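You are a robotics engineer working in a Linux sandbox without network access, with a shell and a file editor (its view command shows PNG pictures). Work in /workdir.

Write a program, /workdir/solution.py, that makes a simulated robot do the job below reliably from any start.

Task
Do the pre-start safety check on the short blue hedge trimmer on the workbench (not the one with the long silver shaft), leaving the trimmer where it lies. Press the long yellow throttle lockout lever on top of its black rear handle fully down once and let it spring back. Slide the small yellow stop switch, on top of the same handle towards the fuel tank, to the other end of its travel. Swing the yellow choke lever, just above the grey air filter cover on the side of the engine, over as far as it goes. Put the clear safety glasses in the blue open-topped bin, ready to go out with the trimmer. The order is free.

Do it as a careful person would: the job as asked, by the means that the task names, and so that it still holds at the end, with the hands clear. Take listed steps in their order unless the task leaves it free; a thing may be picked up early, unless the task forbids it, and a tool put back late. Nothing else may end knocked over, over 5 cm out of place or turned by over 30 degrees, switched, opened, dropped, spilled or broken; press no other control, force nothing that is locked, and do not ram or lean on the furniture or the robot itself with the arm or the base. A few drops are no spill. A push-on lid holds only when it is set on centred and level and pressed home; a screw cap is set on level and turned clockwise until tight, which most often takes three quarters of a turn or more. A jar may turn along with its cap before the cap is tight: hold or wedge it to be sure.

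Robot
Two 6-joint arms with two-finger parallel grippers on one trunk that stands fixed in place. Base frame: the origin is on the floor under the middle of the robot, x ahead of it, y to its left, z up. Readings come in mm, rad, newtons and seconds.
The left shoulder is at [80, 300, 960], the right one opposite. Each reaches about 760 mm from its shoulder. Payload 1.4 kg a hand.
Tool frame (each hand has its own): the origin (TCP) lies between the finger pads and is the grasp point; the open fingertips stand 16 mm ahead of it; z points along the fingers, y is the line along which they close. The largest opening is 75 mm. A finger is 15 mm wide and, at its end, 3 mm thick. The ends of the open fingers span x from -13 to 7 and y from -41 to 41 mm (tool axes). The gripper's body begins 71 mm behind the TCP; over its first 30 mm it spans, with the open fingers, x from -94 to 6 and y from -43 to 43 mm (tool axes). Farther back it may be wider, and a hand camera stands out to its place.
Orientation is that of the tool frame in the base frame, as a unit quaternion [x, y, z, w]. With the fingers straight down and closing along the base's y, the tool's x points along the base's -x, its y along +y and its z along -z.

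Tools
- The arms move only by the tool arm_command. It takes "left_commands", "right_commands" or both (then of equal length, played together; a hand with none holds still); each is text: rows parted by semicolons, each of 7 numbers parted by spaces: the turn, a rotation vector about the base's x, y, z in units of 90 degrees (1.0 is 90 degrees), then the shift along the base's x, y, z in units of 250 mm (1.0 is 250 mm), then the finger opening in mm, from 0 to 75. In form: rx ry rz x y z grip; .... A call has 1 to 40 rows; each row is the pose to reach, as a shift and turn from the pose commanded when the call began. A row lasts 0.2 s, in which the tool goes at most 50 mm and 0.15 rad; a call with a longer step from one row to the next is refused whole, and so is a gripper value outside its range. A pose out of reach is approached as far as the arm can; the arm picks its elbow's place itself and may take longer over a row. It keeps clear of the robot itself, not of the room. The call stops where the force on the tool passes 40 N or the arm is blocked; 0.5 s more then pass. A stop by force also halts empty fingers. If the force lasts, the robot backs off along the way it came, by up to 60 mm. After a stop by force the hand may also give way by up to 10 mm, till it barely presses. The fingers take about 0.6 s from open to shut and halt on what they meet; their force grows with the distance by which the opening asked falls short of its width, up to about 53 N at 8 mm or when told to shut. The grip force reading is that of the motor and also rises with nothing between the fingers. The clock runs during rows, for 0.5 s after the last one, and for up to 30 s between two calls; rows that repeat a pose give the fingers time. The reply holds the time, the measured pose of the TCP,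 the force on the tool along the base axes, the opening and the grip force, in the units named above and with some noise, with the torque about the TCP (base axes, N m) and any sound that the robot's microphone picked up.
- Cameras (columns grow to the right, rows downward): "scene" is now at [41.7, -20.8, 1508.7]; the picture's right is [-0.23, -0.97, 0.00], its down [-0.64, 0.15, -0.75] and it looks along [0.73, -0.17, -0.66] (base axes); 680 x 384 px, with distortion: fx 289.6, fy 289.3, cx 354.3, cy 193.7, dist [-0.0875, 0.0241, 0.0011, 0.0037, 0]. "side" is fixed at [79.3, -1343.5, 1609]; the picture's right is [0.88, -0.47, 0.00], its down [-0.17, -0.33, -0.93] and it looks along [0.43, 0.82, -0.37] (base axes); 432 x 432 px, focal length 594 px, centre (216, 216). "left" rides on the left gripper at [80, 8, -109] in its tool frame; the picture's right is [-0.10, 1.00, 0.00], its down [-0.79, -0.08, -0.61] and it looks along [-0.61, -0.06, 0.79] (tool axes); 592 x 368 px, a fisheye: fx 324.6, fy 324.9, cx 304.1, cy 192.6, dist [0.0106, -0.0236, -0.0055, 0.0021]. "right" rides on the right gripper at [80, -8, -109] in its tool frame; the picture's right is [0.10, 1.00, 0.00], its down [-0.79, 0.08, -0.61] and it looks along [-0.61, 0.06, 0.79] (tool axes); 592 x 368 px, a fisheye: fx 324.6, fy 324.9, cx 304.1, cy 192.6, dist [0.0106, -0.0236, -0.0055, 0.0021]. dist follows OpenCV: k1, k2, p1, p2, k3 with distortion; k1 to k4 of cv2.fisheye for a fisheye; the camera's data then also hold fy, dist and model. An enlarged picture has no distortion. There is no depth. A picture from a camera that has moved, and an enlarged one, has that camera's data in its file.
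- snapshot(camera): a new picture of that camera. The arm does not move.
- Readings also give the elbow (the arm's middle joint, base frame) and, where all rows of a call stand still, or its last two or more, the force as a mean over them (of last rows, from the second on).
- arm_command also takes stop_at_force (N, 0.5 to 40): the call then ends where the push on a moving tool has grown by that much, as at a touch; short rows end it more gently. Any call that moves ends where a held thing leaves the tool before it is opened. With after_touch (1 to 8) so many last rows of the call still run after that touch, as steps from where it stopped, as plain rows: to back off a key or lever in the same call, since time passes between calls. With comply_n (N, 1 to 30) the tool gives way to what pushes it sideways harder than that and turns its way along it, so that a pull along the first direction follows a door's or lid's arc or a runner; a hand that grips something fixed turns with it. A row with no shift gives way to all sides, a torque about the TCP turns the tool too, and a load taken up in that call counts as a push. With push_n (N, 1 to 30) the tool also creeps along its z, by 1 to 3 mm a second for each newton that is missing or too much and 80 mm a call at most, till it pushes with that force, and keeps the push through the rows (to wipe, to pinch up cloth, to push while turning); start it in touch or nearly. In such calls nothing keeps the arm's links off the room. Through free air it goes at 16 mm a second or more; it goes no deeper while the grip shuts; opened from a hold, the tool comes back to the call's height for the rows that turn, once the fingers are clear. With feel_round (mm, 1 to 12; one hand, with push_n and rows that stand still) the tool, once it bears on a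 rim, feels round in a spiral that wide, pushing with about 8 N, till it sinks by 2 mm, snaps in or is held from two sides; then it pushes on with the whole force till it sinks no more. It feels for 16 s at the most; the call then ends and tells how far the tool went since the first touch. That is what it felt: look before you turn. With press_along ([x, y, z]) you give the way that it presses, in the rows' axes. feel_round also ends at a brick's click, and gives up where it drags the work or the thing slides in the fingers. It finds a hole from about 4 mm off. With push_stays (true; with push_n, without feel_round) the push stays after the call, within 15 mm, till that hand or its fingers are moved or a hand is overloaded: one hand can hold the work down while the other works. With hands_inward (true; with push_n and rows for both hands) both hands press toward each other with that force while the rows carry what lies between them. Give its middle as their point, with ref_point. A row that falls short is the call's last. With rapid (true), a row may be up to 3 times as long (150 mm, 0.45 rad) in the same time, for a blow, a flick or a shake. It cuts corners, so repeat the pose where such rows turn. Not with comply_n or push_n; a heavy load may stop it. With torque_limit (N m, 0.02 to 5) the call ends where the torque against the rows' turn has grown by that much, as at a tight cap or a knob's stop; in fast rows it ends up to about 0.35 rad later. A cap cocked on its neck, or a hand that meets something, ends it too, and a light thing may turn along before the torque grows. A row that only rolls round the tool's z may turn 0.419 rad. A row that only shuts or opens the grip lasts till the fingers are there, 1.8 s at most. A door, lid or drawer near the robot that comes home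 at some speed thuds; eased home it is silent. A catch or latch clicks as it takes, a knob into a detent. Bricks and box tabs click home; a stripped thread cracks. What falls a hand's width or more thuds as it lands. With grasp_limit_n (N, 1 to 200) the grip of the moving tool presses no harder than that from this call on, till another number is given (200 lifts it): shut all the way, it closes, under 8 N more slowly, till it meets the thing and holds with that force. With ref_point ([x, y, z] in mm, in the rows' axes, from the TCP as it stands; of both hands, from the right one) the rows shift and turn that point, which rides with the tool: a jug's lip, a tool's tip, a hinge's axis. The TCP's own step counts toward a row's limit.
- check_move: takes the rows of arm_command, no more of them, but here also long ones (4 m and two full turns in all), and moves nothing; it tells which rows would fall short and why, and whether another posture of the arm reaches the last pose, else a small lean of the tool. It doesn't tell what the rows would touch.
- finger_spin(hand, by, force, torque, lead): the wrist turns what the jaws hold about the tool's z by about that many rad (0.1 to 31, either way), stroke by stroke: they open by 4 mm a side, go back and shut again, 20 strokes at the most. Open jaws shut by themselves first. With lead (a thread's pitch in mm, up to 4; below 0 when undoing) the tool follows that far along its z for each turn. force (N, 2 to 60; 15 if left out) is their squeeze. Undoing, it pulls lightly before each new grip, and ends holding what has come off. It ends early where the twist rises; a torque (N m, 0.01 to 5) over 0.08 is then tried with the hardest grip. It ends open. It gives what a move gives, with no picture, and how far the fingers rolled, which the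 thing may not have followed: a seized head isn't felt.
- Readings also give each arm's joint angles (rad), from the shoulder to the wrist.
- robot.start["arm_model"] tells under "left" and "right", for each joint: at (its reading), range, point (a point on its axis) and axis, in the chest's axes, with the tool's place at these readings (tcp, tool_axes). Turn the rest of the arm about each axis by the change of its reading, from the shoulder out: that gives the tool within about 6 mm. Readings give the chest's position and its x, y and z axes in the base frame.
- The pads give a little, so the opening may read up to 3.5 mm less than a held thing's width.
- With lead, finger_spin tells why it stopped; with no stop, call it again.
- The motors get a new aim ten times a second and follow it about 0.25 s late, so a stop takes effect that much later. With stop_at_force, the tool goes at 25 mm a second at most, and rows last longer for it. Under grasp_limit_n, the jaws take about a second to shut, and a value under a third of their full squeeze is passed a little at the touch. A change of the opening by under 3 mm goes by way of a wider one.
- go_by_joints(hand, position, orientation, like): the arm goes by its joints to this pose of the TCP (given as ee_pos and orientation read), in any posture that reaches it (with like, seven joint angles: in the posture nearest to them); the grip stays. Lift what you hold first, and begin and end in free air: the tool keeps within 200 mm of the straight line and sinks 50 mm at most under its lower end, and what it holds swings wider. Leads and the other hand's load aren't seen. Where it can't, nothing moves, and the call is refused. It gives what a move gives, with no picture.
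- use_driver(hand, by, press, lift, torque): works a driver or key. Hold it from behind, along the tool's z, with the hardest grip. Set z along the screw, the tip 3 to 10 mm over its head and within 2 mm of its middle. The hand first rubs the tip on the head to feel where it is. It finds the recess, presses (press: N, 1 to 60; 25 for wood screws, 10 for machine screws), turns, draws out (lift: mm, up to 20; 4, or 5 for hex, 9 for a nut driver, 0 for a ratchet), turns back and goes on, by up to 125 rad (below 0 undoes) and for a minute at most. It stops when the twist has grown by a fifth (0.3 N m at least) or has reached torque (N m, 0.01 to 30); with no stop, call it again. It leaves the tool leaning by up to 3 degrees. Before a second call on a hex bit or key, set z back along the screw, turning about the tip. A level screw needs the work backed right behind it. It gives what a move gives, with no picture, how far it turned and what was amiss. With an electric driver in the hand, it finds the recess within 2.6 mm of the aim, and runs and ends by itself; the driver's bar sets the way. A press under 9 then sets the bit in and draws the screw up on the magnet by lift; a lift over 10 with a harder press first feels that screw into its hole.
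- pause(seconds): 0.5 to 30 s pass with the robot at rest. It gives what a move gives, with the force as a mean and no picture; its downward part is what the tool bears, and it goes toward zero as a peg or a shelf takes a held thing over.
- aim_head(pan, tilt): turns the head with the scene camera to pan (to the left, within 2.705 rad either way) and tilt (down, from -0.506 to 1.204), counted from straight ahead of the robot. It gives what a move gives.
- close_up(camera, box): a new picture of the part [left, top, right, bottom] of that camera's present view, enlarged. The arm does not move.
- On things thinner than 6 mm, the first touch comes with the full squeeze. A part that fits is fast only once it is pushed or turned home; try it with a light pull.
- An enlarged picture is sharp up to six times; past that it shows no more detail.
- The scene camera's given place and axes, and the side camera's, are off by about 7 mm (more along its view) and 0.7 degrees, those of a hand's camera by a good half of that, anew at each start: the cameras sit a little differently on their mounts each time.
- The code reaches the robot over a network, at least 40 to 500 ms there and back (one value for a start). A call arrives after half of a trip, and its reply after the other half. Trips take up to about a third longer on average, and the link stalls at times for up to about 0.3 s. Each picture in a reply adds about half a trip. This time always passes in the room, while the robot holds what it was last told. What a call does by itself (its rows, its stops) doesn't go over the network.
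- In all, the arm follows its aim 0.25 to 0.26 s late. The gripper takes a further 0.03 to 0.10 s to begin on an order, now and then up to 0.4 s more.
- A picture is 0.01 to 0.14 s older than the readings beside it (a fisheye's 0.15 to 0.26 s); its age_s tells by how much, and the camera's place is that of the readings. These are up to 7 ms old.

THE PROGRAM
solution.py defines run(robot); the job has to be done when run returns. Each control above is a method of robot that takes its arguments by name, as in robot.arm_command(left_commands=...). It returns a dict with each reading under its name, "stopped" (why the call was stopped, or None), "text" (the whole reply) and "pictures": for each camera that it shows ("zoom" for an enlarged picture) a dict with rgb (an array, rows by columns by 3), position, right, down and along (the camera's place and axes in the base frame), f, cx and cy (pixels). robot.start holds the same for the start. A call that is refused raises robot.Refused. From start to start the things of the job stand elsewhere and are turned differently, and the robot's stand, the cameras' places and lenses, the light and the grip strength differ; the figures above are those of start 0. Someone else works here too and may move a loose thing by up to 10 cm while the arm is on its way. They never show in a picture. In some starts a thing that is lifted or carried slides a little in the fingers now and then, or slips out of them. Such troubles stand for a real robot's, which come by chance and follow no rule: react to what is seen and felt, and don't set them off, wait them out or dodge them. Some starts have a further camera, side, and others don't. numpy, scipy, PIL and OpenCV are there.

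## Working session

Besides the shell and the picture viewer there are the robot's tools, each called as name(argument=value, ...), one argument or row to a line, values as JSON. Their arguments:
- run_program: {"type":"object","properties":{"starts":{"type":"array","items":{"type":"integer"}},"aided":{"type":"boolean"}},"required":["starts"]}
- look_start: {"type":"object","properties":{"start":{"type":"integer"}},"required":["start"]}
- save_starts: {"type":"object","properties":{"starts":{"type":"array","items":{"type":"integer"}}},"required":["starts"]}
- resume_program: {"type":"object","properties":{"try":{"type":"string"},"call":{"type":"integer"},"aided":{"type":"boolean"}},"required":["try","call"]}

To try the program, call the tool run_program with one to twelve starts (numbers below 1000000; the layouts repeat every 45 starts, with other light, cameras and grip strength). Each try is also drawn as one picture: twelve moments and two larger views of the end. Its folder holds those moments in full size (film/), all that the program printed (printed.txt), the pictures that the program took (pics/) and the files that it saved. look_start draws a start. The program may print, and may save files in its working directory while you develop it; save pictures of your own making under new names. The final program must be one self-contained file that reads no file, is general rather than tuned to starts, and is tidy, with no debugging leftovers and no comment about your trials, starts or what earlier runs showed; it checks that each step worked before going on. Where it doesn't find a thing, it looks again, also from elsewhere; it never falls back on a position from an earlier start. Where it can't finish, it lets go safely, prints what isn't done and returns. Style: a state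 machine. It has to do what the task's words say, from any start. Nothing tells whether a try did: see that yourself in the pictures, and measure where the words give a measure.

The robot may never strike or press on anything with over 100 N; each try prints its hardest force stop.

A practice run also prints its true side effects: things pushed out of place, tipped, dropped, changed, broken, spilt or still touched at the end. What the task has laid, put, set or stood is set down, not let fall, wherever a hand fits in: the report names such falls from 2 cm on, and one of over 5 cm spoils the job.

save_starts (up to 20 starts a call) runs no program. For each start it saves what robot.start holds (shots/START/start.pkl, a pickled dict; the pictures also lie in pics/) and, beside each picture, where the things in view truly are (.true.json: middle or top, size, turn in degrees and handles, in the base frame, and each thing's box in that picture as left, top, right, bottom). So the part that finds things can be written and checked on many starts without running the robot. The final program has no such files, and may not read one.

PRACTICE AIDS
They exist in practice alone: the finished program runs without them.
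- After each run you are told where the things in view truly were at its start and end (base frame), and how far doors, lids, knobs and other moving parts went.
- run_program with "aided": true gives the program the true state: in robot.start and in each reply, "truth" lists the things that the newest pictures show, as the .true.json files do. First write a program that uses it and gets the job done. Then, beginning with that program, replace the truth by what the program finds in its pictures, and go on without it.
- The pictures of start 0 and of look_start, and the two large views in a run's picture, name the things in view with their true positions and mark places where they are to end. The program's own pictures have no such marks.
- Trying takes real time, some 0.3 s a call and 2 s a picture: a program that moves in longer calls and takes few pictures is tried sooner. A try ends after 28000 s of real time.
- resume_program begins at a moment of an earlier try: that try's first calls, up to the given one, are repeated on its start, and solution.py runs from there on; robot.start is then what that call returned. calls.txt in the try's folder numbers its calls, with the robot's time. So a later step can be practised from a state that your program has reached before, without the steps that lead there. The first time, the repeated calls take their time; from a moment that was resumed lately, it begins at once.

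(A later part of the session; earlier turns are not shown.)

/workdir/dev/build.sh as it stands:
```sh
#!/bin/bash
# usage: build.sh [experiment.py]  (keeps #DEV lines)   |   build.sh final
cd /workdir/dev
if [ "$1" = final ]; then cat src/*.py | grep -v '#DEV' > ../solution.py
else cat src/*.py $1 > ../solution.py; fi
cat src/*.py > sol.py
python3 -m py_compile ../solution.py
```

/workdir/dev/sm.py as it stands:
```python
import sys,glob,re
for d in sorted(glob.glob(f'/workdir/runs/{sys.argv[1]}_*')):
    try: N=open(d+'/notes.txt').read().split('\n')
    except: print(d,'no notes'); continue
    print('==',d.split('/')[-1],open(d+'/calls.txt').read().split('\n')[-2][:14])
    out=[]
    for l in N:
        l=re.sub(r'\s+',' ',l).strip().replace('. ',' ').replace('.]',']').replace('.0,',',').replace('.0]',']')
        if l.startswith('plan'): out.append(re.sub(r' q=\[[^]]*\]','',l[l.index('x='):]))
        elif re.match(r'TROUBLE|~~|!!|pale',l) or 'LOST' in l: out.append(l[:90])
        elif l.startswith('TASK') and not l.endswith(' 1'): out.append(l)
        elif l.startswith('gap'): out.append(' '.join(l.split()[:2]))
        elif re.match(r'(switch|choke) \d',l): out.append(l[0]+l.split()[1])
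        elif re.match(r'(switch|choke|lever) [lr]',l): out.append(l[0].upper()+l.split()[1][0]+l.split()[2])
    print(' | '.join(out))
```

```bash
cd /workdir/dev; for d in ../runs/061_*; do echo "== $d"; grep 'PUSH\|pinch\|slide\|TROUBLE\|way out\|^gap\| g .*LOST\| up \[\|^plan\|TASK\|!!\|~~' $d/notes.txt | cut -c1-110 | tr '\n' '|' | sed 's/  */ /g'; echo; done
```

```text
== ../runs/061_start0
TASK glasses 1| L3 g 0.84 up [-0.01 -0. 1. ] hid 0.0 [ 491 -194 919] 75|PUSH 37.0 right [570. -70. 919.] 78|gap 12.8|way out [0. 0. 0.] 51.0 51.0 90.0 31.0|PUSHED []|TASK glasses 2| L10 g 0.86 up [-0.04 0. 1. ] hid 0.1 [563 -65 920] 84|pinch True 102 18|slide right [-20 0] 4 [ 24. 33. 75. 39. -20. -61.]| L12 g 0.37 LOST j=20/2 tip=[-2 17 53] gap=26|TROUBLE the glasses could not be recognised from the hand|TASK glasses 3| L16 g 0.91 up [-0.01 0. 1. ] hid 0.0 [ 519 -136 919] 63|pinch False 8 4|plan 0 8 8 x=-29 dip=50 fwd=-10 lean=10 back=10 q=[14, 18, 97, 24, -14, -30] -> fall=1 low=2 tilt=11 roll=-8 c|gap 4.5|way out [-6. 0. 0.] 20.0 25.0 26.0 51.0|gap 0.0|
== ../runs/061_start26
TASK glasses 1| L3 g 0.70 up [ 0.01 -0.01 1. ] hid 0.0 [401 -86 927] 60|PUSH 34.0 right [470. -68. 919.] 76|gap 13.0|way out [0. 0. 0.] 40.0 40.0 81.0 38.0|PUSHED []|TASK glasses 2| L10 g 0.86 up [-0.01 0.01 1. ] hid 0.1 [461 -61 927] 72|pinch True 299 18|slide right [-20 0] 4 [ 34. 13. 104. 23. -8. -42.]|gap 12.3|way out [-60. -24. 0.] -8.0 46.0 83.0 39.0|gap 0.0|TASK glasses 3| L17 g 0.70 up [ 0.02 -0.02 1. ] hid 0.0 [406 -82 929] 74|pinch False 4 4|plan 0 5 5 x=-30 dip=61 fwd=-16 lean=10 back=10 q=[27, 8, 106, 34, -7, -30] -> fall=2 low=2 tilt=3 roll=-2 cle|gap 4.0|way out [0. 0. 0.] 37.0 37.0 25.0 46.0|gap 0.0|
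== ../runs/061_start34
TASK glasses 1| L3 g 0.82 up [ 0.01 -0.02 1. ] hid 0.0 [ 472 -211 918] 85|PUSH 43.0 right [547. -86. 919.] 94|gap 13.4|way out [0. 0. 0.] 53.0 53.0 86.0 35.0|PUSHED []|TASK glasses 2| L10 g 0.87 up [-0. -0.01 1. ] hid 0.3 [545 -86 920] 95|pinch True 157 23|slide right [-20 0] 9 [ 30. 37. 66. 56. 3. -67.]|gap 13.6|way out [-66. 0. 0.] -10.0 46.0 75.0 43.0|gap 0.0|TASK glasses 3| L17 g 0.83 up [ 0.01 -0.01 1. ] hid 0.0 [485 -85 922] 97|pinch False 7 8|plan 0 8 8 x=-30 dip=61 fwd=-16 lean=10 back=10 q=[20, 29, 76, 50, -21, -58] -> fall=2 low=2 tilt=2 roll=1 cle|gap 7.9|way out [0. 0. 0.] 33.0 33.0 18.0 51.0|gap 0.2|
== ../runs/061_start36
TASK glasses 1| L3 g 0.83 up [-0.01 -0.02 1. ] hid 0.0 [555 12 926] 102|PUSH 53.0 left [635. 49. 919.] 88| L5 g 0.18 LOST j=19/0 tip=[17 37 20] gap=26|TROUBLE the glasses could not be recognised from the hand|TASK glasses 2| L9 g 0.82 up [-0.01 -0.02 1. ] hid 0.0 [610 44 925] 116|PUSH 45.0 left [642. 87. 919.] 97|gap 10.1|way out [-24. 12. 0.] 1.0 26.0 69.0 58.0|PUSHED []|TASK glasses 3| L16 g 0.87 up [ 0. -0.01 1. ] hid 0.0 [634 91 928] 95|pinch False 68 27|plan 0 174 68 x=38 dip=44 fwd=-8 lean=0 back=-0 q=[-8, 55, 42, 40, 38, 35] -> fall=-3 low=-2 tilt=0 roll=0 cle|gap 5.0|way out [-42. -18. 0.] -9.0 25.0 21.0 66.0| L21 g held 0.47/0.47 LOST j=3/2 tip=[ 27 -17 19] gap=5|gap 0.0|TASK glasses 4| L25 g 0.78 up [-0.01 -0.02 1. ] hid 0.0 [ 599 -164 923] 133|pinch False 11 9|plan 0 74 30 x=-2 dip=36 fwd=9 lean=10 back=10 q=[24, 49, 53, 46, 48, 63] -> fall=17 low=6 tilt=23 roll=17 cle|gap 3.8|way out [0. 0. 0.] 74.0 74.0 40.0 69.0|gap 0.0|
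== ../runs/061_start7
TASK glasses 1| L3 g 0.81 up [-0.01 -0.01 1. ] hid 0.0 [ 589 -115 917] 84|PUSH 38.0 right [620. -64. 919.] 92|gap 10.9|way out [0. 0. 0.] 23.0 23.0 51.0 63.0|PUSHED []|TASK glasses 2| L12 g 0.83 up [-0. -0.01 1. ] hid 0.0 [617 -59 917] 90|pinch True 316 18|slide right [-20 0] 4 [ 21. 47. 53. 48. -26. -68.]|gap 12.4|way out [-48. 6. 0.] -5.0 43.0 71.0 43.0|gap 0.0|TASK glasses 3| L19 g 0.79 up [ 0.01 -0.01 1. ] hid 0.0 [579 -49 916] 82|pinch False 10 9|plan 0 10 10 x=-29 dip=50 fwd=-10 lean=10 back=10 q=[19, 42, 61, 39, -23, -42] -> fall=1 low=2 tilt=4 roll=-4 |gap 4.4|way out [0. 0. 0.] 27.0 27.0 26.0 54.0| L23 g held 0.56/0.38 LOST j=9/7 tip=[-28 -16 11] gap=4| L25 g held 0.57/0.45 LOST j=7/6 tip=[-24 -14 12] gap=4| L26 g held 0.57/0.49 LOST j=5/5 tip=[-22 -15 14] gap=4|gap 0.2|
```

```bash
cd /workdir/dev; rm -rf src_061; cp -r src src_061; ./build.sh
```

```text
(no output)
```

run_program(
  starts=[347,348,349,350,352,353,354,355,356,357,358],
)

```text
start 347: the program ran to its end; ended at 177 s after 110 calls; force stops 0; side effects: none; picture: runs/062_start347/film.png
truly, at the start (base frame, mm): short hedge trimmer throttle lockout lever middle [690.0, 367.0, 1046.0], turned to -0.0 degrees (shut 0.0, open 9.0); short hedge trimmer stop switch middle [690.0, 308.0, 1065.0], slid to -0.0 (shut 0.0, open 11.0); short hedge trimmer choke lever middle [628.0, 96.0, 1065.0], turned to 0.0 degrees (shut 0.0, open 45.0); safety glasses middle [512.0, -67.0, 941.0], turned 121.0 degrees; parts bin middle [668.0, -340.0, 982.0], turned 61.0 degrees; safety glasses left temple middle [488.0, -87.0, 947.0], turned to 0.0 degrees (shut 0.0, open 88.0); short hedge trimmer primer bulb middle [632.0, 155.0, 995.0], slid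 to -0.0 (shut 0.0, open 6.0); safety glasses right temple middle [490.0, -76.0, 947.0], turned to -0.0 degrees (shut 0.0, open 88.0); short hedge trimmer filter cover knob middle [586.0, 102.0, 1023.0], turned to 0.0 degrees (shut 0.0, open 90.0); short hedge trimmer air filter cover middle [601.0, 102.0, 1024.0], turned to 0.0 degrees (shut 0.0, open 100.0); short hedge trimmer throttle trigger middle [690.0, 329.0, 1012.0], turned to -0.0 degrees (shut 0.0, open 22.0); short hedge trimmer fuel cap middle [690.0, 227.0, 1062.0], turned -90.0 degrees; short hedge trimmer starter handle middle [645.0, 192.0, 1123.0], slid to -0.0 (shut 0.0, open 450.0); short hedge trimmer middle [692.0, 183.0, 1024.0], turned -90.0 degrees; short hedge trimmer spark plug boot middle [655.0, 27.0, 1036.0], turned to -0.0 degrees (shut 0.0, open 38.0)
truly, at the end (base frame, mm): short hedge trimmer throttle lockout lever middle [690.0, 367.0, 1046.0], turned to -0.0 degrees (shut 0.0, open 9.0); short hedge trimmer stop switch middle [690.0, 297.0, 1067.0], slid to 11.0 (shut 0.0, open 11.0); short hedge trimmer choke lever middle [620.0, 103.0, 1065.0], turned to 45.0 degrees (shut 0.0, open 45.0); safety glasses middle [656.0, -342.0, 945.0], turned 157.0 degrees; parts bin middle [668.0, -340.0, 982.0], turned 61.0 degrees
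truly, parts that move: short hedge trimmer throttle lockout lever turns from 0 (shut) to 9 (open) degrees: -0 at the start, -0 to 9 on the way, -0 at the end; short hedge trimmer stop switch slides from 0 (shut) to 11 (open) mm: -0 at the start, -0 to 11 on the way, 11 at the end; short hedge trimmer choke lever turns from 0 (shut) to 45 (open) degrees: 0 at the start, 0 to 45 on the way, 45 at the end; safety glasses left temple turns from 0 (shut) to 88 (open) degrees: 0 at the start, 0 to 3.5 on the way, 2.8 at the end; short hedge trimmer primer bulb slides from 0 (shut) to 6 (open) mm: -0 at the start, -0 to -0 on the way, -0 at the end; safety glasses right temple turns from 0 (shut) to 88 (open) degrees: -0 at the start, -0 to 1.9 on the way, 0.8 at the end; short hedge trimmer filter cover knob turns from 0 (shut) to 90 (open) degrees: 0 at the start, 0 to 0 on the way, 0 at the end; short hedge trimmer air filter cover turns from 0 (shut) to 100 (open) degrees: 0 at the start, 0 to 0 on the way, 0 at the end
The whole job is done.

start 348: the program ran to its end; ended at 197 s after 127 calls; force stops 0; side effects: none; picture: runs/062_start348/film.png
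truly, at the start (base frame, mm): short hedge trimmer throttle lockout lever middle [640.0, 344.0, 1046.0], turned to -0.0 degrees (shut 0.0, open 9.0); short hedge trimmer stop switch middle [640.0, 285.0, 1065.0], slid to -0.0 (shut 0.0, open 11.0); short hedge trimmer choke lever middle [578.0, 73.0, 1065.0], turned to 0.0 degrees (shut 0.0, open 45.0); safety glasses middle [463.0, -117.0, 941.0], turned -113.0 degrees; parts bin middle [607.0, -318.0, 982.0], turned 95.0 degrees; safety glasses right temple middle [483.0, -131.0, 947.0], turned to -0.0 degrees (shut 0.0, open 88.0); safety glasses left temple middle [493.0, -125.0, 947.0], turned to -0.0 degrees (shut 0.0, open 88.0); short hedge trimmer primer bulb middle [582.0, 132.0, 995.0], slid to -0.0 (shut 0.0, open 6.0); short hedge trimmer filter cover knob middle [536.0, 79.0, 1023.0], turned to 0.0 degrees (shut 0.0, open 90.0); short hedge trimmer throttle trigger middle [640.0, 306.0, 1012.0], turned to -0.0 degrees (shut 0.0, open 22.0); short hedge trimmer air filter cover middle [551.0, 79.0, 1024.0], turned to 0.0 degrees (shut 0.0, open 100.0); short hedge trimmer fuel cap middle [640.0, 204.0, 1062.0], turned -90.0 degrees; short hedge trimmer starter handle middle [595.0, 169.0, 1123.0], slid to -0.0 (shut 0.0, open 450.0); short hedge trimmer middle [642.0, 160.0, 1024.0], turned -90.0 degrees; short hedge trimmer spark plug boot middle [605.0, 4.0, 1036.0], turned to -0.0 degrees (shut 0.0, open 38.0)
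truly, at the end (base frame, mm): short hedge trimmer throttle lockout lever middle [640.0, 344.0, 1046.0], turned to -0.0 degrees (shut 0.0, open 9.0); short hedge trimmer stop switch middle [640.0, 274.0, 1067.0], slid to 11.0 (shut 0.0, open 11.0); short hedge trimmer choke lever middle [570.0, 80.0, 1065.0], turned to 45.0 degrees (shut 0.0, open 45.0); safety glasses middle [604.0, -299.0, 945.0], turned 145.0 degrees; parts bin middle [607.0, -318.0, 982.0], turned 95.0 degrees
truly, parts that move: short hedge trimmer throttle lockout lever turns from 0 (shut) to 9 (open) degrees: -0 at the start, -0 to 9 on the way, -0 at the end; short hedge trimmer stop switch slides from 0 (shut) to 11 (open) mm: -0 at the start, -0 to 11 on the way, 11 at the end; short hedge trimmer choke lever turns from 0 (shut) to 45 (open) degrees: 0 at the start, 0 to 45 on the way, 45 at the end; safety glasses right temple turns from 0 (shut) to 88 (open) degrees: -0 at the start, -0 to 0.1 on the way, 0 at the end; safety glasses left temple turns from 0 (shut) to 88 (open) degrees: -0 at the start, -0 to 0.1 on the way, -0 at the end; short hedge trimmer primer bulb slides from 0 (shut) to 6 (open) mm: -0 at the start, -0 to -0 on the way, -0 at the end; short hedge trimmer filter cover knob turns from 0 (shut) to 90 (open) degrees: 0 at the start, 0 to 0 on the way, 0 at the end; short hedge trimmer throttle trigger turns from 0 (shut) to 22 (open) degrees: -0 at the start, -0 to -0 on the way, -0 at the end
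Trouble: the glasses could not be recognised from the hand.
The whole job is done.

start 349: the program ran to its end; ended at 223 s after 134 calls; force stops 0; side effects: none; picture: runs/062_start349/film.png
truly, at the start (base frame, mm): short hedge trimmer throttle lockout lever middle [640.0, 173.0, 1046.0], turned to -0.0 degrees (shut 0.0, open 9.0); short hedge trimmer stop switch middle [640.0, 114.0, 1065.0], slid to -0.0 (shut 0.0, open 11.0); short hedge trimmer choke lever middle [578.0, -98.0, 1065.0], turned to 0.0 degrees (shut 0.0, open 45.0); safety glasses middle [457.0, -208.0, 941.0], turned 86.0 degrees; parts bin middle [559.0, -546.0, 982.0], turned -138.0 degrees; safety glasses left temple middle [426.0, -210.0, 947.0], turned to -0.0 degrees (shut 0.0, open 88.0); safety glasses right temple middle [433.0, -202.0, 947.0], turned to -0.0 degrees (shut 0.0, open 88.0); short hedge trimmer filter cover knob middle [536.0, -92.0, 1023.0], turned to 0.0 degrees (shut 0.0, open 90.0); short hedge trimmer air filter cover middle [551.0, -92.0, 1024.0], turned to 0.0 degrees (shut 0.0, open 100.0); short hedge trimmer spark plug boot middle [605.0, -167.0, 1036.0], turned to -0.0 degrees (shut 0.0, open 38.0); short hedge trimmer throttle trigger middle [640.0, 135.0, 1012.0], turned to -0.0 degrees (shut 0.0, open 22.0); short hedge trimmer primer bulb middle [582.0, -39.0, 995.0], slid to -0.0 (shut 0.0, open 6.0); short hedge trimmer middle [642.0, -11.0, 1024.0], turned -90.0 degrees
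truly, at the end (base frame, mm): short hedge trimmer throttle lockout lever middle [640.0, 173.0, 1046.0], turned to -0.0 degrees (shut 0.0, open 9.0); short hedge trimmer stop switch middle [640.0, 103.0, 1067.0], slid to 11.0 (shut 0.0, open 11.0); short hedge trimmer choke lever middle [570.0, -91.0, 1065.0], turned to 45.0 degrees (shut 0.0, open 45.0); safety glasses middle [546.0, -531.0, 945.0], turned -50.0 degrees; parts bin middle [559.0, -546.0, 982.0], turned -138.0 degrees
truly, parts that move: short hedge trimmer throttle lockout lever turns from 0 (shut) to 9 (open) degrees: -0 at the start, -0 to 9 on the way, -0 at the end; short hedge trimmer stop switch slides from 0 (shut) to 11 (open) mm: -0 at the start, -0 to 11 on the way, 11 at the end; short hedge trimmer choke lever turns from 0 (shut) to 45 (open) degrees: 0 at the start, 0 to 45 on the way, 45 at the end; safety glasses left temple turns from 0 (shut) to 88 (open) degrees: -0 at the start, -0 to 2.8 on the way, 2.1 at the end; safety glasses right temple turns from 0 (shut) to 88 (open) degrees: -0 at the start, -0 to 1.2 on the way, -0 at the end; short hedge trimmer filter cover knob turns from 0 (shut) to 90 (open) degrees: 0 at the start, 0 to 0 on the way, 0 at the end; short hedge trimmer air filter cover turns from 0 (shut) to 100 (open) degrees: 0 at the start, 0 to 0.5 on the way, -0 at the end; short hedge trimmer spark plug boot turns from 0 (shut) to 38 (open) degrees: -0 at the start, -0 to -0 on the way, -0 at the end
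Trouble: the left arm was stopped: stopped in row 1 (left hand): the held thing left the tool; the commanded pose is now the measured one.
The whole job is done.

start 350: the program ran to its end; ended at 189 s after 114 calls; force stops 0; side effects: none; picture: runs/062_start350/film.png
truly, at the start (base frame, mm): short hedge trimmer throttle lockout lever middle [590.0, 285.0, 1046.0], turned to -0.0 degrees (shut 0.0, open 9.0); short hedge trimmer stop switch middle [590.0, 226.0, 1065.0], slid to -0.0 (shut 0.0, open 11.0); short hedge trimmer choke lever middle [528.0, 14.0, 1065.0], turned to 0.0 degrees (shut 0.0, open 45.0); safety glasses middle [426.0, -73.0, 941.0], turned -110.0 degrees; parts bin middle [587.0, -408.0, 982.0], turned 154.0 degrees; safety glasses right temple middle [447.0, -85.0, 947.0], turned to -0.0 degrees (shut 0.0, open 88.0); safety glasses left temple middle [457.0, -80.0, 947.0], turned to -0.0 degrees (shut 0.0, open 88.0); short hedge trimmer throttle trigger middle [590.0, 247.0, 1012.0], turned to -0.0 degrees (shut 0.0, open 22.0); short hedge trimmer primer bulb middle [532.0, 73.0, 995.0], slid to -0.0 (shut 0.0, open 6.0); short hedge trimmer filter cover knob middle [486.0, 20.0, 1023.0], turned to 0.0 degrees (shut 0.0, open 90.0); short hedge trimmer air filter cover middle [501.0, 20.0, 1024.0], turned to 0.0 degrees (shut 0.0, open 100.0); short hedge trimmer fuel cap middle [590.0, 145.0, 1062.0], turned -90.0 degrees; short hedge trimmer spark plug boot middle [555.0, -55.0, 1036.0], turned to -0.0 degrees (shut 0.0, open 38.0); short hedge trimmer starter handle middle [545.0, 110.0, 1123.0], slid to -0.0 (shut 0.0, open 450.0); short hedge trimmer middle [592.0, 101.0, 1024.0], turned -90.0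 degrees
truly, at the end (base frame, mm): short hedge trimmer throttle lockout lever middle [590.0, 285.0, 1046.0], turned to -0.0 degrees (shut 0.0, open 9.0); short hedge trimmer stop switch middle [590.0, 215.0, 1067.0], slid to 11.0 (shut 0.0, open 11.0); short hedge trimmer choke lever middle [520.0, 21.0, 1065.0], turned to 45.0 degrees (shut 0.0, open 45.0); safety glasses middle [589.0, -393.0, 945.0], turned -75.0 degrees; parts bin middle [587.0, -408.0, 982.0], turned 154.0 degrees
truly, parts that move: short hedge trimmer throttle lockout lever turns from 0 (shut) to 9 (open) degrees: -0 at the start, -0 to 9 on the way, -0 at the end; short hedge trimmer stop switch slides from 0 (shut) to 11 (open) mm: -0 at the start, -0 to 11 on the way, 11 at the end; short hedge trimmer choke lever turns from 0 (shut) to 45 (open) degrees: 0 at the start, 0 to 45 on the way, 45 at the end; safety glasses right temple turns from 0 (shut) to 88 (open) degrees: -0 at the start, -0 to -0 on the way, 0 at the end; safety glasses left temple turns from 0 (shut) to 88 (open) degrees: -0 at the start, -0 to -0 on the way, 0 at the end; short hedge trimmer throttle trigger turns from 0 (shut) to 22 (open) degrees: -0 at the start, -0 to -0 on the way, -0 at the end; short hedge trimmer primer bulb slides from 0 (shut) to 6 (open) mm: -0 at the start, -0 to -0 on the way, -0 at the end; short hedge trimmer filter cover knob turns from 0 (shut) to 90 (open) degrees: 0 at the start, 0 to 0 on the way, 0 at the end
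The whole job is done.

start 352: the program ran to its end; ended at 158 s after 114 calls; force stops 0; side effects: none; picture: runs/062_start352/film.png
truly, at the start (base frame, mm): short hedge trimmer throttle lockout lever middle [590.0, 357.0, 1046.0], turned to -0.0 degrees (shut 0.0, open 9.0); short hedge trimmer stop switch middle [590.0, 298.0, 1065.0], slid to -0.0 (shut 0.0, open 11.0); short hedge trimmer choke lever middle [528.0, 86.0, 1065.0], turned to 0.0 degrees (shut 0.0, open 45.0); safety glasses middle [429.0, -16.0, 941.0], turned -80.0 degrees; parts bin middle [525.0, -313.0, 982.0], turned 53.0 degrees; short hedge trimmer primer bulb middle [532.0, 145.0, 995.0], slid to -0.0 (shut 0.0, open 6.0); short hedge trimmer filter cover knob middle [486.0, 92.0, 1023.0], turned to 0.0 degrees (shut 0.0, open 90.0); short hedge trimmer throttle trigger middle [590.0, 319.0, 1012.0], turned to -0.0 degrees (shut 0.0, open 22.0); short hedge trimmer air filter cover middle [501.0, 92.0, 1024.0], turned to 0.0 degrees (shut 0.0, open 100.0); safety glasses left temple middle [459.0, -6.0, 947.0], turned to -0.0 degrees (shut 0.0, open 88.0); short hedge trimmer fuel cap middle [590.0, 217.0, 1062.0], turned -90.0 degrees; safety glasses right temple middle [453.0, -16.0, 947.0], turned to -0.0 degrees (shut 0.0, open 88.0); short hedge trimmer starter handle middle [545.0, 182.0, 1123.0], slid to -0.0 (shut 0.0, open 450.0); short hedge trimmer middle [592.0, 173.0, 1024.0], turned -90.0 degrees; short hedge trimmer spark plug boot middle [555.0, 17.0, 1036.0], turned to -0.0 degrees (shut 0.0, open 38.0)
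truly, at the end (base frame, mm): short hedge trimmer throttle lockout lever middle [590.0, 357.0, 1046.0], turned to -0.0 degrees (shut 0.0, open 9.0); short hedge trimmer stop switch middle [590.0, 287.0, 1067.0], slid to 11.0 (shut 0.0, open 11.0); short hedge trimmer choke lever middle [520.0, 93.0, 1065.0], turned to 45.0 degrees (shut 0.0, open 45.0); safety glasses middle [539.0, -316.0, 945.0], turned 165.0 degrees; parts bin middle [525.0, -313.0, 982.0], turned 53.0 degrees
truly, parts that move: short hedge trimmer throttle lockout lever turns from 0 (shut) to 9 (open) degrees: -0 at the start, -0 to 9 on the way, -0 at the end; short hedge trimmer stop switch slides from 0 (shut) to 11 (open) mm: -0 at the start, -0 to 11 on the way, 11 at the end; short hedge trimmer choke lever turns from 0 (shut) to 45 (open) degrees: 0 at the start, 0 to 45 on the way, 45 at the end; short hedge trimmer primer bulb slides from 0 (shut) to 6 (open) mm: -0 at the start, -0 to -0 on the way, -0 at the end; short hedge trimmer filter cover knob turns from 0 (shut) to 90 (open) degrees: 0 at the start, 0 to 0 on the way, 0 at the end; short hedge trimmer throttle trigger turns from 0 (shut) to 22 (open) degrees: -0 at the start, -0 to -0 on the way, -0 at the end; short hedge trimmer air filter cover turns from 0 (shut) to 100 (open) degrees: 0 at the start, 0 to 0 on the way, 0 at the end; safety glasses left temple turns from 0 (shut) to 88 (open) degrees: -0 at the start, -0 to 0.1 on the way, 0 at the end
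The whole job is done.

start 353: the program ran to its end; ended at 196 s after 116 calls; force stops 0; side effects: none; picture: runs/062_start353/film.png
truly, at the start (base frame, mm): short hedge trimmer throttle lockout lever middle [525.0, 320.0, 1046.0], turned to -0.0 degrees (shut 0.0, open 9.0); short hedge trimmer stop switch middle [525.0, 261.0, 1065.0], slid to -0.0 (shut 0.0, open 11.0); short hedge trimmer choke lever middle [463.0, 49.0, 1065.0], turned to 0.0 degrees (shut 0.0, open 45.0); safety glasses middle [435.0, -178.0, 941.0], turned -5.0 degrees; parts bin middle [535.0, -354.0, 982.0], turned 88.0 degrees; short hedge trimmer throttle trigger middle [525.0, 282.0, 1012.0], turned to -0.0 degrees (shut 0.0, open 22.0); short hedge trimmer starter handle middle [480.0, 145.0, 1123.0], slid to -0.0 (shut 0.0, open 450.0); short hedge trimmer fuel cap middle [525.0, 180.0, 1062.0], turned -90.0 degrees; short hedge trimmer filter cover knob middle [421.0, 55.0, 1023.0], turned to 0.0 degrees (shut 0.0, open 90.0); short hedge trimmer air filter cover middle [436.0, 55.0, 1024.0], turned to 0.0 degrees (shut 0.0, open 100.0); short hedge trimmer middle [527.0, 136.0, 1024.0], turned -90.0 degrees; short hedge trimmer spark plug boot middle [490.0, -20.0, 1036.0], turned to -0.0 degrees (shut 0.0, open 38.0); safety glasses right temple middle [441.0, -154.0, 947.0], turned to -0.0 degrees (shut 0.0, open 88.0); safety glasses left temple middle [433.0, -147.0, 947.0], turned to -0.0 degrees (shut 0.0, open 88.0)
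truly, at the end (base frame, mm): short hedge trimmer throttle lockout lever middle [525.0, 320.0, 1046.0], turned to -0.0 degrees (shut 0.0, open 9.0); short hedge trimmer stop switch middle [525.0, 250.0, 1067.0], slid to 11.0 (shut 0.0, open 11.0); short hedge trimmer choke lever middle [455.0, 56.0, 1065.0], turned to 45.0 degrees (shut 0.0, open 45.0); safety glasses middle [526.0, -359.0, 945.0], turned 10.0 degrees; parts bin middle [535.0, -354.0, 982.0], turned 88.0 degrees
truly, parts that move: short hedge trimmer throttle lockout lever turns from 0 (shut) to 9 (open) degrees: -0 at the start, -0 to 8.9 on the way, -0 at the end; short hedge trimmer stop switch slides from 0 (shut) to 11 (open) mm: -0 at the start, -0 to 11 on the way, 11 at the end; short hedge trimmer choke lever turns from 0 (shut) to 45 (open) degrees: 0 at the start, 0 to 45 on the way, 45 at the end; short hedge trimmer throttle trigger turns from 0 (shut) to 22 (open) degrees: -0 at the start, -0 to -0 on the way, -0 at the end; short hedge trimmer starter handle slides from 0 (shut) to 450 (open) mm: -0 at the start, -0 to -0 on the way, -0 at the end; short hedge trimmer filter cover knob turns from 0 (shut) to 90 (open) degrees: 0 at the start, 0 to 0 on the way, 0 at the end; short hedge trimmer air filter cover turns from 0 (shut) to 100 (open) degrees: 0 at the start, 0 to 0.5 on the way, 0.5 at the end; short hedge trimmer spark plug boot turns from 0 (shut) to 38 (open) degrees: -0 at the start, -0 to -0 on the way, -0 at the end
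The whole job is done.

start 354: the program ran to its end; ended at 156 s after 109 calls; force stops 0; side effects: none; picture: runs/062_start354/film.png
truly, at the start (base frame, mm): short hedge trimmer throttle lockout lever middle [640.0, 357.0, 1046.0], turned to -0.0 degrees (shut 0.0, open 9.0); short hedge trimmer stop switch middle [640.0, 298.0, 1065.0], slid to -0.0 (shut 0.0, open 11.0); short hedge trimmer choke lever middle [578.0, 86.0, 1065.0], turned to 0.0 degrees (shut 0.0, open 45.0); safety glasses middle [511.0, -93.0, 941.0], turned -90.0 degrees; parts bin middle [603.0, -340.0, 982.0], turned 52.0 degrees; safety glasses right temple middle [535.0, -97.0, 947.0], turned to -0.0 degrees (shut 0.0, open 88.0); safety glasses left temple middle [542.0, -88.0, 947.0], turned to -0.0 degrees (shut 0.0, open 88.0); short hedge trimmer primer bulb middle [582.0, 145.0, 995.0], slid to -0.0 (shut 0.0, open 6.0); short hedge trimmer filter cover knob middle [536.0, 92.0, 1023.0], turned to 0.0 degrees (shut 0.0, open 90.0); short hedge trimmer air filter cover middle [551.0, 92.0, 1024.0], turned to 0.0 degrees (shut 0.0, open 100.0); short hedge trimmer throttle trigger middle [640.0, 319.0, 1012.0], turned to -0.0 degrees (shut 0.0, open 22.0); short hedge trimmer fuel cap middle [640.0, 217.0, 1062.0], turned -90.0 degrees; short hedge trimmer starter handle middle [595.0, 182.0, 1123.0], slid to -0.0 (shut 0.0, open 450.0); short hedge trimmer middle [642.0, 173.0, 1024.0], turned -90.0 degrees; short hedge trimmer spark plug boot middle [605.0, 17.0, 1036.0], turned to -0.0 degrees (shut 0.0, open 38.0)
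truly, at the end (base frame, mm): short hedge trimmer throttle lockout lever middle [640.0, 357.0, 1046.0], turned to -0.0 degrees (shut 0.0, open 9.0); short hedge trimmer stop switch middle [640.0, 287.0, 1067.0], slid to 11.0 (shut 0.0, open 11.0); short hedge trimmer choke lever middle [570.0, 93.0, 1065.0], turned to 45.0 degrees (shut 0.0, open 45.0); safety glasses middle [588.0, -351.0, 945.0], turned -11.0 degrees; parts bin middle [603.0, -340.0, 982.0], turned 51.0 degrees
truly, parts that move: short hedge trimmer throttle lockout lever turns from 0 (shut) to 9 (open) degrees: -0 at the start, -0 to 9 on the way, -0 at the end; short hedge trimmer stop switch slides from 0 (shut) to 11 (open) mm: -0 at the start, -0 to 11 on the way, 11 at the end; short hedge trimmer choke lever turns from 0 (shut) to 45 (open) degrees: 0 at the start, 0 to 45 on the way, 45 at the end; safety glasses right temple turns from 0 (shut) to 88 (open) degrees: -0 at the start, -0 to -0 on the way, 0 at the end; safety glasses left temple turns from 0 (shut) to 88 (open) degrees: -0 at the start, -0 to -0 on the way, 0 at the end; short hedge trimmer primer bulb slides from 0 (shut) to 6 (open) mm: -0 at the start, -0 to -0 on the way, -0 at the end; short hedge trimmer filter cover knob turns from 0 (shut) to 90 (open) degrees: 0 at the start, 0 to 0 on the way, 0 at the end; short hedge trimmer air filter cover turns from 0 (shut) to 100 (open) degrees: 0 at the start, 0 to 0 on the way, 0 at the end
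The whole job is done.

start 355: the program ran to its end; ended at 177 s after 120 calls; force stops 0; side effects: none; picture: runs/062_start355/film.png
truly, at the start (base frame, mm): short hedge trimmer throttle lockout lever middle [590.0, 358.0, 1046.0], turned to -0.0 degrees (shut 0.0, open 9.0); short hedge trimmer stop switch middle [590.0, 299.0, 1065.0], slid to -0.0 (shut 0.0, open 11.0); short hedge trimmer choke lever middle [528.0, 87.0, 1065.0], turned to 0.0 degrees (shut 0.0, open 45.0); safety glasses middle [564.0, -145.0, 941.0], turned -179.0 degrees; parts bin middle [579.0, -320.0, 982.0], turned -60.0 degrees; safety glasses right temple middle [560.0, -169.0, 947.0], turned to -0.0 degrees (shut 0.0, open 88.0); safety glasses left temple middle [569.0, -176.0, 947.0], turned to -0.0 degrees (shut 0.0, open 88.0); short hedge trimmer primer bulb middle [532.0, 146.0, 995.0], slid to -0.0 (shut 0.0, open 6.0); short hedge trimmer filter cover knob middle [486.0, 93.0, 1023.0], turned to 0.0 degrees (shut 0.0, open 90.0); short hedge trimmer throttle trigger middle [590.0, 320.0, 1012.0], turned to -0.0 degrees (shut 0.0, open 22.0); short hedge trimmer air filter cover middle [501.0, 93.0, 1024.0], turned to 0.0 degrees (shut 0.0, open 100.0); short hedge trimmer fuel cap middle [590.0, 218.0, 1062.0], turned -90.0 degrees; short hedge trimmer starter handle middle [545.0, 183.0, 1123.0], slid to -0.0 (shut 0.0, open 450.0); short hedge trimmer middle [592.0, 174.0, 1024.0], turned -90.0 degrees; short hedge trimmer spark plug boot middle [555.0, 18.0, 1036.0], turned to -0.0 degrees (shut 0.0, open 38.0)
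truly, at the end (base frame, mm): short hedge trimmer throttle lockout lever middle [590.0, 358.0, 1046.0], turned to -0.0 degrees (shut 0.0, open 9.0); short hedge trimmer stop switch middle [590.0, 288.0, 1067.0], slid to 11.0 (shut 0.0, open 11.0); short hedge trimmer choke lever middle [520.0, 94.0, 1065.0], turned to 45.0 degrees (shut 0.0, open 45.0); safety glasses middle [580.0, -325.0, 945.0], turned -151.0 degrees; parts bin middle [579.0, -320.0, 982.0], turned -60.0 degrees
truly, parts that move: short hedge trimmer throttle lockout lever turns from 0 (shut) to 9 (open) degrees: -0 at the start, -0 to 9 on the way, -0 at the end; short hedge trimmer stop switch slides from 0 (shut) to 11 (open) mm: -0 at the start, -0 to 11 on the way, 11 at the end; short hedge trimmer choke lever turns from 0 (shut) to 45 (open) degrees: 0 at the start, 0 to 45 on the way, 45 at the end; safety glasses right temple turns from 0 (shut) to 88 (open) degrees: -0 at the start, -0 to 1.6 on the way, 0.2 at the end; safety glasses left temple turns from 0 (shut) to 88 (open) degrees: -0 at the start, -0 to 1.1 on the way, 0 at the end; short hedge trimmer primer bulb slides from 0 (shut) to 6 (open) mm: -0 at the start, -0 to -0 on the way, -0 at the end; short hedge trimmer filter cover knob turns from 0 (shut) to 90 (open) degrees: 0 at the start, 0 to 0 on the way, 0 at the end; short hedge trimmer throttle trigger turns from 0 (shut) to 22 (open) degrees: -0 at the start, -0 to -0 on the way, -0 at the end
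The whole job is done.

start 356: the program ran to its end; ended at 294 s after 138 calls; force stops 0; side effects: none; picture: runs/062_start356/film.png
truly, at the start (base frame, mm): short hedge trimmer throttle lockout lever middle [540.0, 343.0, 1046.0], turned to -0.0 degrees (shut 0.0, open 9.0); short hedge trimmer stop switch middle [540.0, 284.0, 1065.0], slid to -0.0 (shut 0.0, open 11.0); short hedge trimmer choke lever middle [478.0, 72.0, 1065.0], turned to 0.0 degrees (shut 0.0, open 45.0); safety glasses middle [349.0, -97.0, 941.0], turned 92.0 degrees; parts bin middle [569.0, -373.0, 982.0], turned 50.0 degrees; short hedge trimmer throttle trigger middle [540.0, 305.0, 1012.0], turned to -0.0 degrees (shut 0.0, open 22.0); short hedge trimmer fuel cap middle [540.0, 203.0, 1062.0], turned -90.0 degrees; short hedge trimmer starter handle middle [495.0, 168.0, 1123.0], slid to -0.0 (shut 0.0, open 450.0); short hedge trimmer primer bulb middle [482.0, 131.0, 995.0], slid to -0.0 (shut 0.0, open 6.0); short hedge trimmer filter cover knob middle [436.0, 78.0, 1023.0], turned to 0.0 degrees (shut 0.0, open 90.0); short hedge trimmer air filter cover middle [451.0, 78.0, 1024.0], turned to 0.0 degrees (shut 0.0, open 100.0); short hedge trimmer middle [542.0, 159.0, 1024.0], turned -90.0 degrees; safety glasses left temple middle [319.0, -103.0, 947.0], turned to 0.0 degrees (shut 0.0, open 88.0); safety glasses right temple middle [325.0, -93.0, 947.0], turned to -0.0 degrees (shut 0.0, open 88.0); short hedge trimmer spark plug boot middle [505.0, 3.0, 1036.0], turned to -0.0 degrees (shut 0.0, open 38.0)
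truly, at the end (base frame, mm): short hedge trimmer throttle lockout lever middle [540.0, 343.0, 1046.0], turned to -0.0 degrees (shut 0.0, open 9.0); short hedge trimmer stop switch middle [540.0, 273.0, 1067.0], slid to 11.0 (shut 0.0, open 11.0); short hedge trimmer choke lever middle [470.0, 79.0, 1065.0], turned to 45.0 degrees (shut 0.0, open 45.0); safety glasses middle [579.0, -390.0, 945.0], turned 4.0 degrees; parts bin middle [569.0, -373.0, 982.0], turned 50.0 degrees
truly, parts that move: short hedge trimmer throttle lockout lever turns from 0 (shut) to 9 (open) degrees: -0 at the start, -0 to 9 on the way, -0 at the end; short hedge trimmer stop switch slides from 0 (shut) to 11 (open) mm: -0 at the start, -0 to 11 on the way, 11 at the end; short hedge trimmer choke lever turns from 0 (shut) to 45 (open) degrees: 0 at the start, 0 to 45 on the way, 45 at the end; short hedge trimmer throttle trigger turns from 0 (shut) to 22 (open) degrees: -0 at the start, -0 to -0 on the way, -0 at the end; short hedge trimmer starter handle slides from 0 (shut) to 450 (open) mm: -0 at the start, -0 to -0 on the way, -0 at the end; short hedge trimmer primer bulb slides from 0 (shut) to 6 (open) mm: -0 at the start, -0 to -0 on the way, -0 at the end; short hedge trimmer filter cover knob turns from 0 (shut) to 90 (open) degrees: 0 at the start, 0 to 0 on the way, 0 at the end; short hedge trimmer air filter cover turns from 0 (shut) to 100 (open) degrees: 0 at the start, 0 to 0 on the way, 0 at the end
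The whole job is done.

start 357: the program ran to its end; ended at 199 s after 127 calls; force stops 0; side effects: none; picture: runs/062_start357/film.png
truly, at the start (base frame, mm): short hedge trimmer throttle lockout lever middle [590.0, 206.0, 1046.0], turned to -0.0 degrees (shut 0.0, open 9.0); short hedge trimmer stop switch middle [590.0, 147.0, 1065.0], slid to -0.0 (shut 0.0, open 11.0); short hedge trimmer choke lever middle [528.0, -65.0, 1065.0], turned to 0.0 degrees (shut 0.0, open 45.0); safety glasses middle [427.0, -208.0, 941.0], turned -96.0 degrees; parts bin middle [487.0, -484.0, 982.0], turned -115.0 degrees; safety glasses right temple middle [450.0, -215.0, 947.0], turned to -0.0 degrees (shut 0.0, open 88.0); safety glasses left temple middle [458.0, -207.0, 947.0], turned to -0.0 degrees (shut 0.0, open 88.0); short hedge trimmer filter cover knob middle [486.0, -59.0, 1023.0], turned to 0.0 degrees (shut 0.0, open 90.0); short hedge trimmer throttle trigger middle [590.0, 168.0, 1012.0], turned to -0.0 degrees (shut 0.0, open 22.0); short hedge trimmer spark plug boot middle [555.0, -134.0, 1036.0], turned to -0.0 degrees (shut 0.0, open 38.0); short hedge trimmer air filter cover middle [501.0, -59.0, 1024.0], turned to 0.0 degrees (shut 0.0, open 100.0); short hedge trimmer primer bulb middle [532.0, -6.0, 995.0], slid to -0.0 (shut 0.0, open 6.0); short hedge trimmer middle [592.0, 22.0, 1024.0], turned -90.0 degrees; short hedge trimmer fuel cap middle [590.0, 66.0, 1062.0], turned -90.0 degrees; short hedge trimmer starter handle middle [545.0, 31.0, 1123.0], slid to -0.0 (shut 0.0, open 450.0)
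truly, at the end (base frame, mm): short hedge trimmer throttle lockout lever middle [590.0, 206.0, 1046.0], turned to -0.0 degrees (shut 0.0, open 9.0); short hedge trimmer stop switch middle [590.0, 136.0, 1067.0], slid to 11.0 (shut 0.0, open 11.0); short hedge trimmer choke lever middle [520.0, -58.0, 1065.0], turned to 45.0 degrees (shut 0.0, open 45.0); safety glasses middle [499.0, -494.0, 945.0], turned 172.0 degrees; parts bin middle [487.0, -484.0, 982.0], turned -115.0 degrees; safety glasses right temple middle [491.0, -517.0, 951.0], turned to 0.0 degrees (shut 0.0, open 88.0); safety glasses left temple middle [499.0, -525.0, 951.0], turned to 0.0 degrees (shut 0.0, open 88.0)
truly, parts that move: short hedge trimmer throttle lockout lever turns from 0 (shut) to 9 (open) degrees: -0 at the start, -0 to 9 on the way, -0 at the end; short hedge trimmer stop switch slides from 0 (shut) to 11 (open) mm: -0 at the start, -0 to 11 on the way, 11 at the end; short hedge trimmer choke lever turns from 0 (shut) to 45 (open) degrees: 0 at the start, 0 to 45 on the way, 45 at the end; safety glasses right temple turns from 0 (shut) to 88 (open) degrees: -0 at the start, -0 to 0.1 on the way, 0 at the end; safety glasses left temple turns from 0 (shut) to 88 (open) degrees: -0 at the start, -0 to 0.3 on the way, 0 at the end; short hedge trimmer filter cover knob turns from 0 (shut) to 90 (open) degrees: 0 at the start, 0 to 0 on the way, 0 at the end; short hedge trimmer throttle trigger turns from 0 (shut) to 22 (open) degrees: -0 at the start, -0 to -0 on the way, -0 at the end; short hedge trimmer spark plug boot turns from 0 (shut) to 38 (open) degrees: -0 at the start, -0 to -0 on the way, -0 at the end
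The whole job is done.

start 358: the program ran to its end; ended at 177 s after 118 calls; force stops 0; side effects: none; picture: runs/062_start358/film.png
truly, at the start (base frame, mm): short hedge trimmer throttle lockout lever middle [690.0, 301.0, 1046.0], turned to -0.0 degrees (shut 0.0, open 9.0); short hedge trimmer choke lever middle [628.0, 30.0, 1065.0], turned to 0.0 degrees (shut 0.0, open 45.0); safety glasses middle [513.0, -92.0, 941.0], turned 112.0 degrees; parts bin middle [668.0, -405.0, 982.0], turned -42.0 degrees; safety glasses left temple middle [486.0, -108.0, 947.0], turned to 0.0 degrees (shut 0.0, open 88.0); safety glasses right temple middle [489.0, -97.0, 947.0], turned to -0.0 degrees (shut 0.0, open 88.0); short hedge trimmer throttle trigger middle [690.0, 263.0, 1012.0], turned to -0.0 degrees (shut 0.0, open 22.0); short hedge trimmer primer bulb middle [632.0, 89.0, 995.0], slid to -0.0 (shut 0.0, open 6.0); short hedge trimmer filter cover knob middle [586.0, 36.0, 1023.0], turned to 0.0 degrees (shut 0.0, open 90.0); short hedge trimmer air filter cover middle [601.0, 36.0, 1024.0], turned to 0.0 degrees (shut 0.0, open 100.0); short hedge trimmer fuel cap middle [690.0, 161.0, 1062.0], turned -90.0 degrees; short hedge trimmer starter handle middle [645.0, 126.0, 1123.0], slid to -0.0 (shut 0.0, open 450.0); short hedge trimmer spark plug boot middle [655.0, -39.0, 1036.0], turned to -0.0 degrees (shut 0.0, open 38.0); short hedge trimmer middle [692.0, 117.0, 1024.0], turned -90.0 degrees
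truly, at the end (base frame, mm): short hedge trimmer throttle lockout lever middle [690.0, 301.0, 1046.0], turned to -0.0 degrees (shut 0.0, open 9.0); short hedge trimmer stop switch middle [690.0, 231.0, 1067.0], slid to 11.0 (shut 0.0, open 11.0); short hedge trimmer choke lever middle [620.0, 37.0, 1065.0], turned to 45.0 degrees (shut 0.0, open 45.0); safety glasses middle [678.0, -426.0, 945.0], turned 50.0 degrees; parts bin middle [668.0, -405.0, 982.0], turned -42.0 degrees
truly, parts that move: short hedge trimmer throttle lockout lever turns from 0 (shut) to 9 (open) degrees: -0 at the start, -0 to 9 on the way, -0 at the end; short hedge trimmer choke lever turns from 0 (shut) to 45 (open) degrees: 0 at the start, 0 to 45 on the way, 45 at the end; safety glasses left temple turns from 0 (shut) to 88 (open) degrees: 0 at the start, 0 to 15.3 on the way, 14.8 at the end; safety glasses right temple turns from 0 (shut) to 88 (open) degrees: -0 at the start, -0 to 1.9 on the way, 1.5 at the end; short hedge trimmer throttle trigger turns from 0 (shut) to 22 (open) degrees: -0 at the start, -0 to -0 on the way, -0 at the end; short hedge trimmer primer bulb slides from 0 (shut) to 6 (open) mm: -0 at the start, -0 to -0 on the way, -0 at the end; short hedge trimmer filter cover knob turns from 0 (shut) to 90 (open) degrees: 0 at the start, 0 to 0 on the way, 0 at the end; short hedge trimmer air filter cover turns from 0 (shut) to 100 (open) degrees: 0 at the start, 0 to 0 on the way, 0 at the end
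The whole job is done.
```

```bash
cd /workdir/dev; python3 sm.py 062 | cut -c1-420; grep -n -B12 -A8 'TROUBLE' ../runs/062_start349/notes.txt | cut -c1-170
```

```text
== 062_start347 110 176.4 s cl
s0.05 | c0.00 | x=28 dip=45 fwd=-7 lean=10 back=10 -> fall=9 low=3 tilt=19 roll=15 clear=2 | gap 4.5 | gap 0.0 | pale 1546 1.0 | Ll0 | gap 35.0 | Sl0 | gap 18.5 | s1.05 | Cl0 | s1.02 | c1.02
== 062_start348 127 197.0 s cl
s0.07 | c0.00 | x=30 dip=56 fwd=-13 lean=0 back=0 -> fall=8 low=2 tilt=15 roll=9 clear=6 | L5 g 0.15 LOST j=14/3 tip=[ 43 -23 38] gap=26 | TROUBLE the glasses could not be recognised from the hand | s0.05 | c0.00 | TASK glasses 2 | x=-38 dip=64 fwd=28 lean=0 back=-0 -> fall=8 low=5 tilt=11 roll=10 clear=2 | gap 3.8 | L18 b 0.60/0.57 LOST j=4/1 tip=[ -1 2 233] gap=4 | L21 b 0.69/0.67 LOST j=3/1 tip=[ 5 -16 178] gap=4 
== 062_start349 134 222.6 s cl
s0.05 | c0.00 | x=-1 dip=54 fwd=5 lean=10 back=10 -> fall=1 low=2 tilt=3 roll=-3 clear=14 | gap 3.9 | gap 0.6 | pale 1389 0.86 | Ll0 | gap 34.6 | Sl0 | !! stopped in row 1 (left hand): the held thing left the tool; the commanded pose is now t | TROUBLE the left arm was stopped: stopped in row 1 (left hand): the held thing left the to | s0.95 | c0.00 | Cl0 | s1.02 | c1.00
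== 062_start350 114 188.6 s cl
s0.00 | c0.00 | x=46 dip=85 fwd=32 lean=10 back=-8 -> fall=10 low=0 tilt=25 roll=10 clear=4 | gap 3.7 | gap 0.2 | pale 1259 0.86 | Ll0 | gap 35.3 | Sl0 | gap 18.2 | s1.07 | Cl0 | s0.97 | c1.00
== 062_start352 114 157.7 s cl
s0.07 | c0.00 | x=-47 dip=71 fwd=34 lean=0 back=0 -> fall=4 low=2 tilt=12 roll=12 clear=12 | gap 4.0 | gap 0.3 | pale 1607 1.0 | Ll0 | gap 35.2 | Sl0 | gap 18.2 | s0.92 | Cl0 | s1.02 | c0.97
== 062_start353 116 196.0 s cl
s0.02 | c0.00 | x=-40 dip=58 fwd=-18 lean=0 back=-0 -> fall=8 low=2 tilt=16 roll=-13 clear=7 | gap 4.5 | gap 0.0 | pale 1521 1.0 | Ll8 | gap 36.5 | Sl0 | gap 18.6 | s1.00 | Cl0 | s1.07 | c1.00
== 062_start354 109 155.8 s cl
s0.02 | c0.00 | x=37 dip=74 fwd=28 lean=20 back=-18 -> fall=11 low=-1 tilt=23 roll=-12 clear=4 | gap 4.2 | gap 0.2 | pale 2015 1.0 | Ll0 | gap 35.1 | Sl0 | gap 18.2 | s1.07 | Cl0 | s1.00 | c1.00
== 062_start355 120 176.4 s cl
s0.00 | c0.00 | x=19 dip=54 fwd=-7 lean=10 back=10 -> fall=-1 low=2 tilt=9 roll=9 clear=16 | gap 4.1 | gap 0.0 | pale 1150 0.86 | Ll0 | gap 35.5 | Sl0 | gap 18.8 | s0.97 | Cl0 | s0.95 | c1.00
== 062_start356 138 294.0 s cl
s0.05 | c0.00 | L3 g 0.61 up [0.07 0.01 1 ] hid 0.0 LOST [353 -97 919] 95 | L5 g 0.39 up [-0.1 0.05 -0.99] hid 1.0 LOST [ 607 -117 956] 169 | L7 g 0.40 up [-0.16 0.08 -0.98] hid 1.0 LOST [ 587 -115 962] 169 | L9 g 0.35 up [-0 -0.99 0.1 ] hid 1.0 LOST [616 -49 945] 169 | L10 g 0.44 rest 0 LOST [ 579 -109 920] -7 | L11 g 0.44 rest 90 LOST [586 -49 940] -9 | L13 g 0.38 up [-0.17 0.07 -0.98] hid 1.0 LOST [ 587 -114 962] 
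== 062_start357 127 198.3 s cl
s0.00 | c0.00 | x=-18 dip=54 fwd=17 lean=0 back=0 -> fall=1 low=2 tilt=9 roll=7 clear=13 | gap 4.0 | gap 0.2 | pale 1472 1.0 | Ll0 | gap 35.0 | Sl0 | gap 18.3 | s1.00 | Cl0 | s0.95 | c1.02
== 062_start358 118 176.7 s cl
s0.00 | c0.00 | x=-40 dip=58 fwd=-18 lean=10 back=9 -> fall=6 low=2 tilt=19 roll=-10 clear=11 | gap 4.4 | !! None ["right hand out of reach, approached as far as the arm can: row 1 (row 1: the arm | gap 0.0 | pale 1203 0.8 | Ll0 | gap 34.8 | Sl0 | gap 18.3 | s1.05 | Cl0 | s0.97 | c0.97
89- L31 t 66/83 j=4/1 tip=[-64  72 158] gap=42
90-   bring 0 [67. -0. -6.] [ 1. -0. -1.] want [  4.1  13.1 -16.    1.7   4.4   0.6] got [  4.1  13.  -16.5   2.9   4.6   0.3] lead [0.3 0.1 0.  0.  0.  0.4] [-8.  4. -3.
91- L32 t 56/60 j=6/0 tip=[  1  66 153] gap=42
92-   bring 1 [ 2.  6. -1.] [-0.  0.  1.] want [ 0.7 -0.2  1.  -1.5  0.7  0.5] got [ 0.6 -0.   1.3 -2.2  0.2  0.6] lead [ 0.  -0.6  0.6 -0.6  0.   0. ] [ 0. -2.  2.]
93- L33 t 57/61 j=1/0 tip=[  4  72 151] gap=42
94-   bring 0 [ -1.  -0. -12.] [-1. -0. -3.] want [ 0.1  0.3  1.8 -1.6  0.5 -0.1] got [ 0.2  0.2  1.4 -1.4  0.7  0. ] lead [ 0.   0.6  0.   0.   0.  -0.3] [ 1. -1.  3.]
95-   bring 1 [-1. -0. -3.] [0. 1. 2.] want [0.  0.  0.  0.8 0.2 0. ] got [ 0.   0.   0.4  0.4  0.6 -0. ] lead [-0.  -0.   0.   0.6  0.  -0. ] [ 0. -0.  2.]
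96-   bring 2 [0. 1. 2.] [ 0. -2.  3.] want [ 0.  -0.   0.  -0.5 -0.3  0. ] got [ 0.1  0.1  0.1 -0.2 -0.5  0. ] lead [ 0.  -0.   0.  -0.6 -0.5  0. ] [-6.  3. -2.]
97- L34 t 50/52 j=1/0 tip=[  3  73 137] gap=42
98-   bring 3 [-0. -2.  2.] [-1.  0.  1.] want [ 0.  -0.   0.  -0.5  0.4  0. ] got [-0.1 -0.  -0.  -0.4  0.3  0. ] lead [ 0.  -0.  -0.   0.   0.5  0. ] [-3.  1.  1.]
99- L35 t 50/51 j=0/0 tip=[  4  72 138] gap=42
100-  !! stopped in row 1 (left hand): the held thing left the tool; the commanded pose is now the measured one []
101:TROUBLE the left arm was stopped: stopped in row 1 (left hand): the held thing left the tool; the commanded pose is now the measured one
102-  travel left 24 [ 99.  48. 499.]
103- L36 t 118/124 [642  45 927] 1
104-   switch 0.95 -19 -2 25 50 77 91 72
105-   choke 0.00 450 425 407 373 331 286 236
106-TASK choke 1
107-choke left 0 12
108-  travel left 22 [210. 129. 462.]
109- L37 t 92/100 j=15/3 tip=[-193   18  206] gap=75
```

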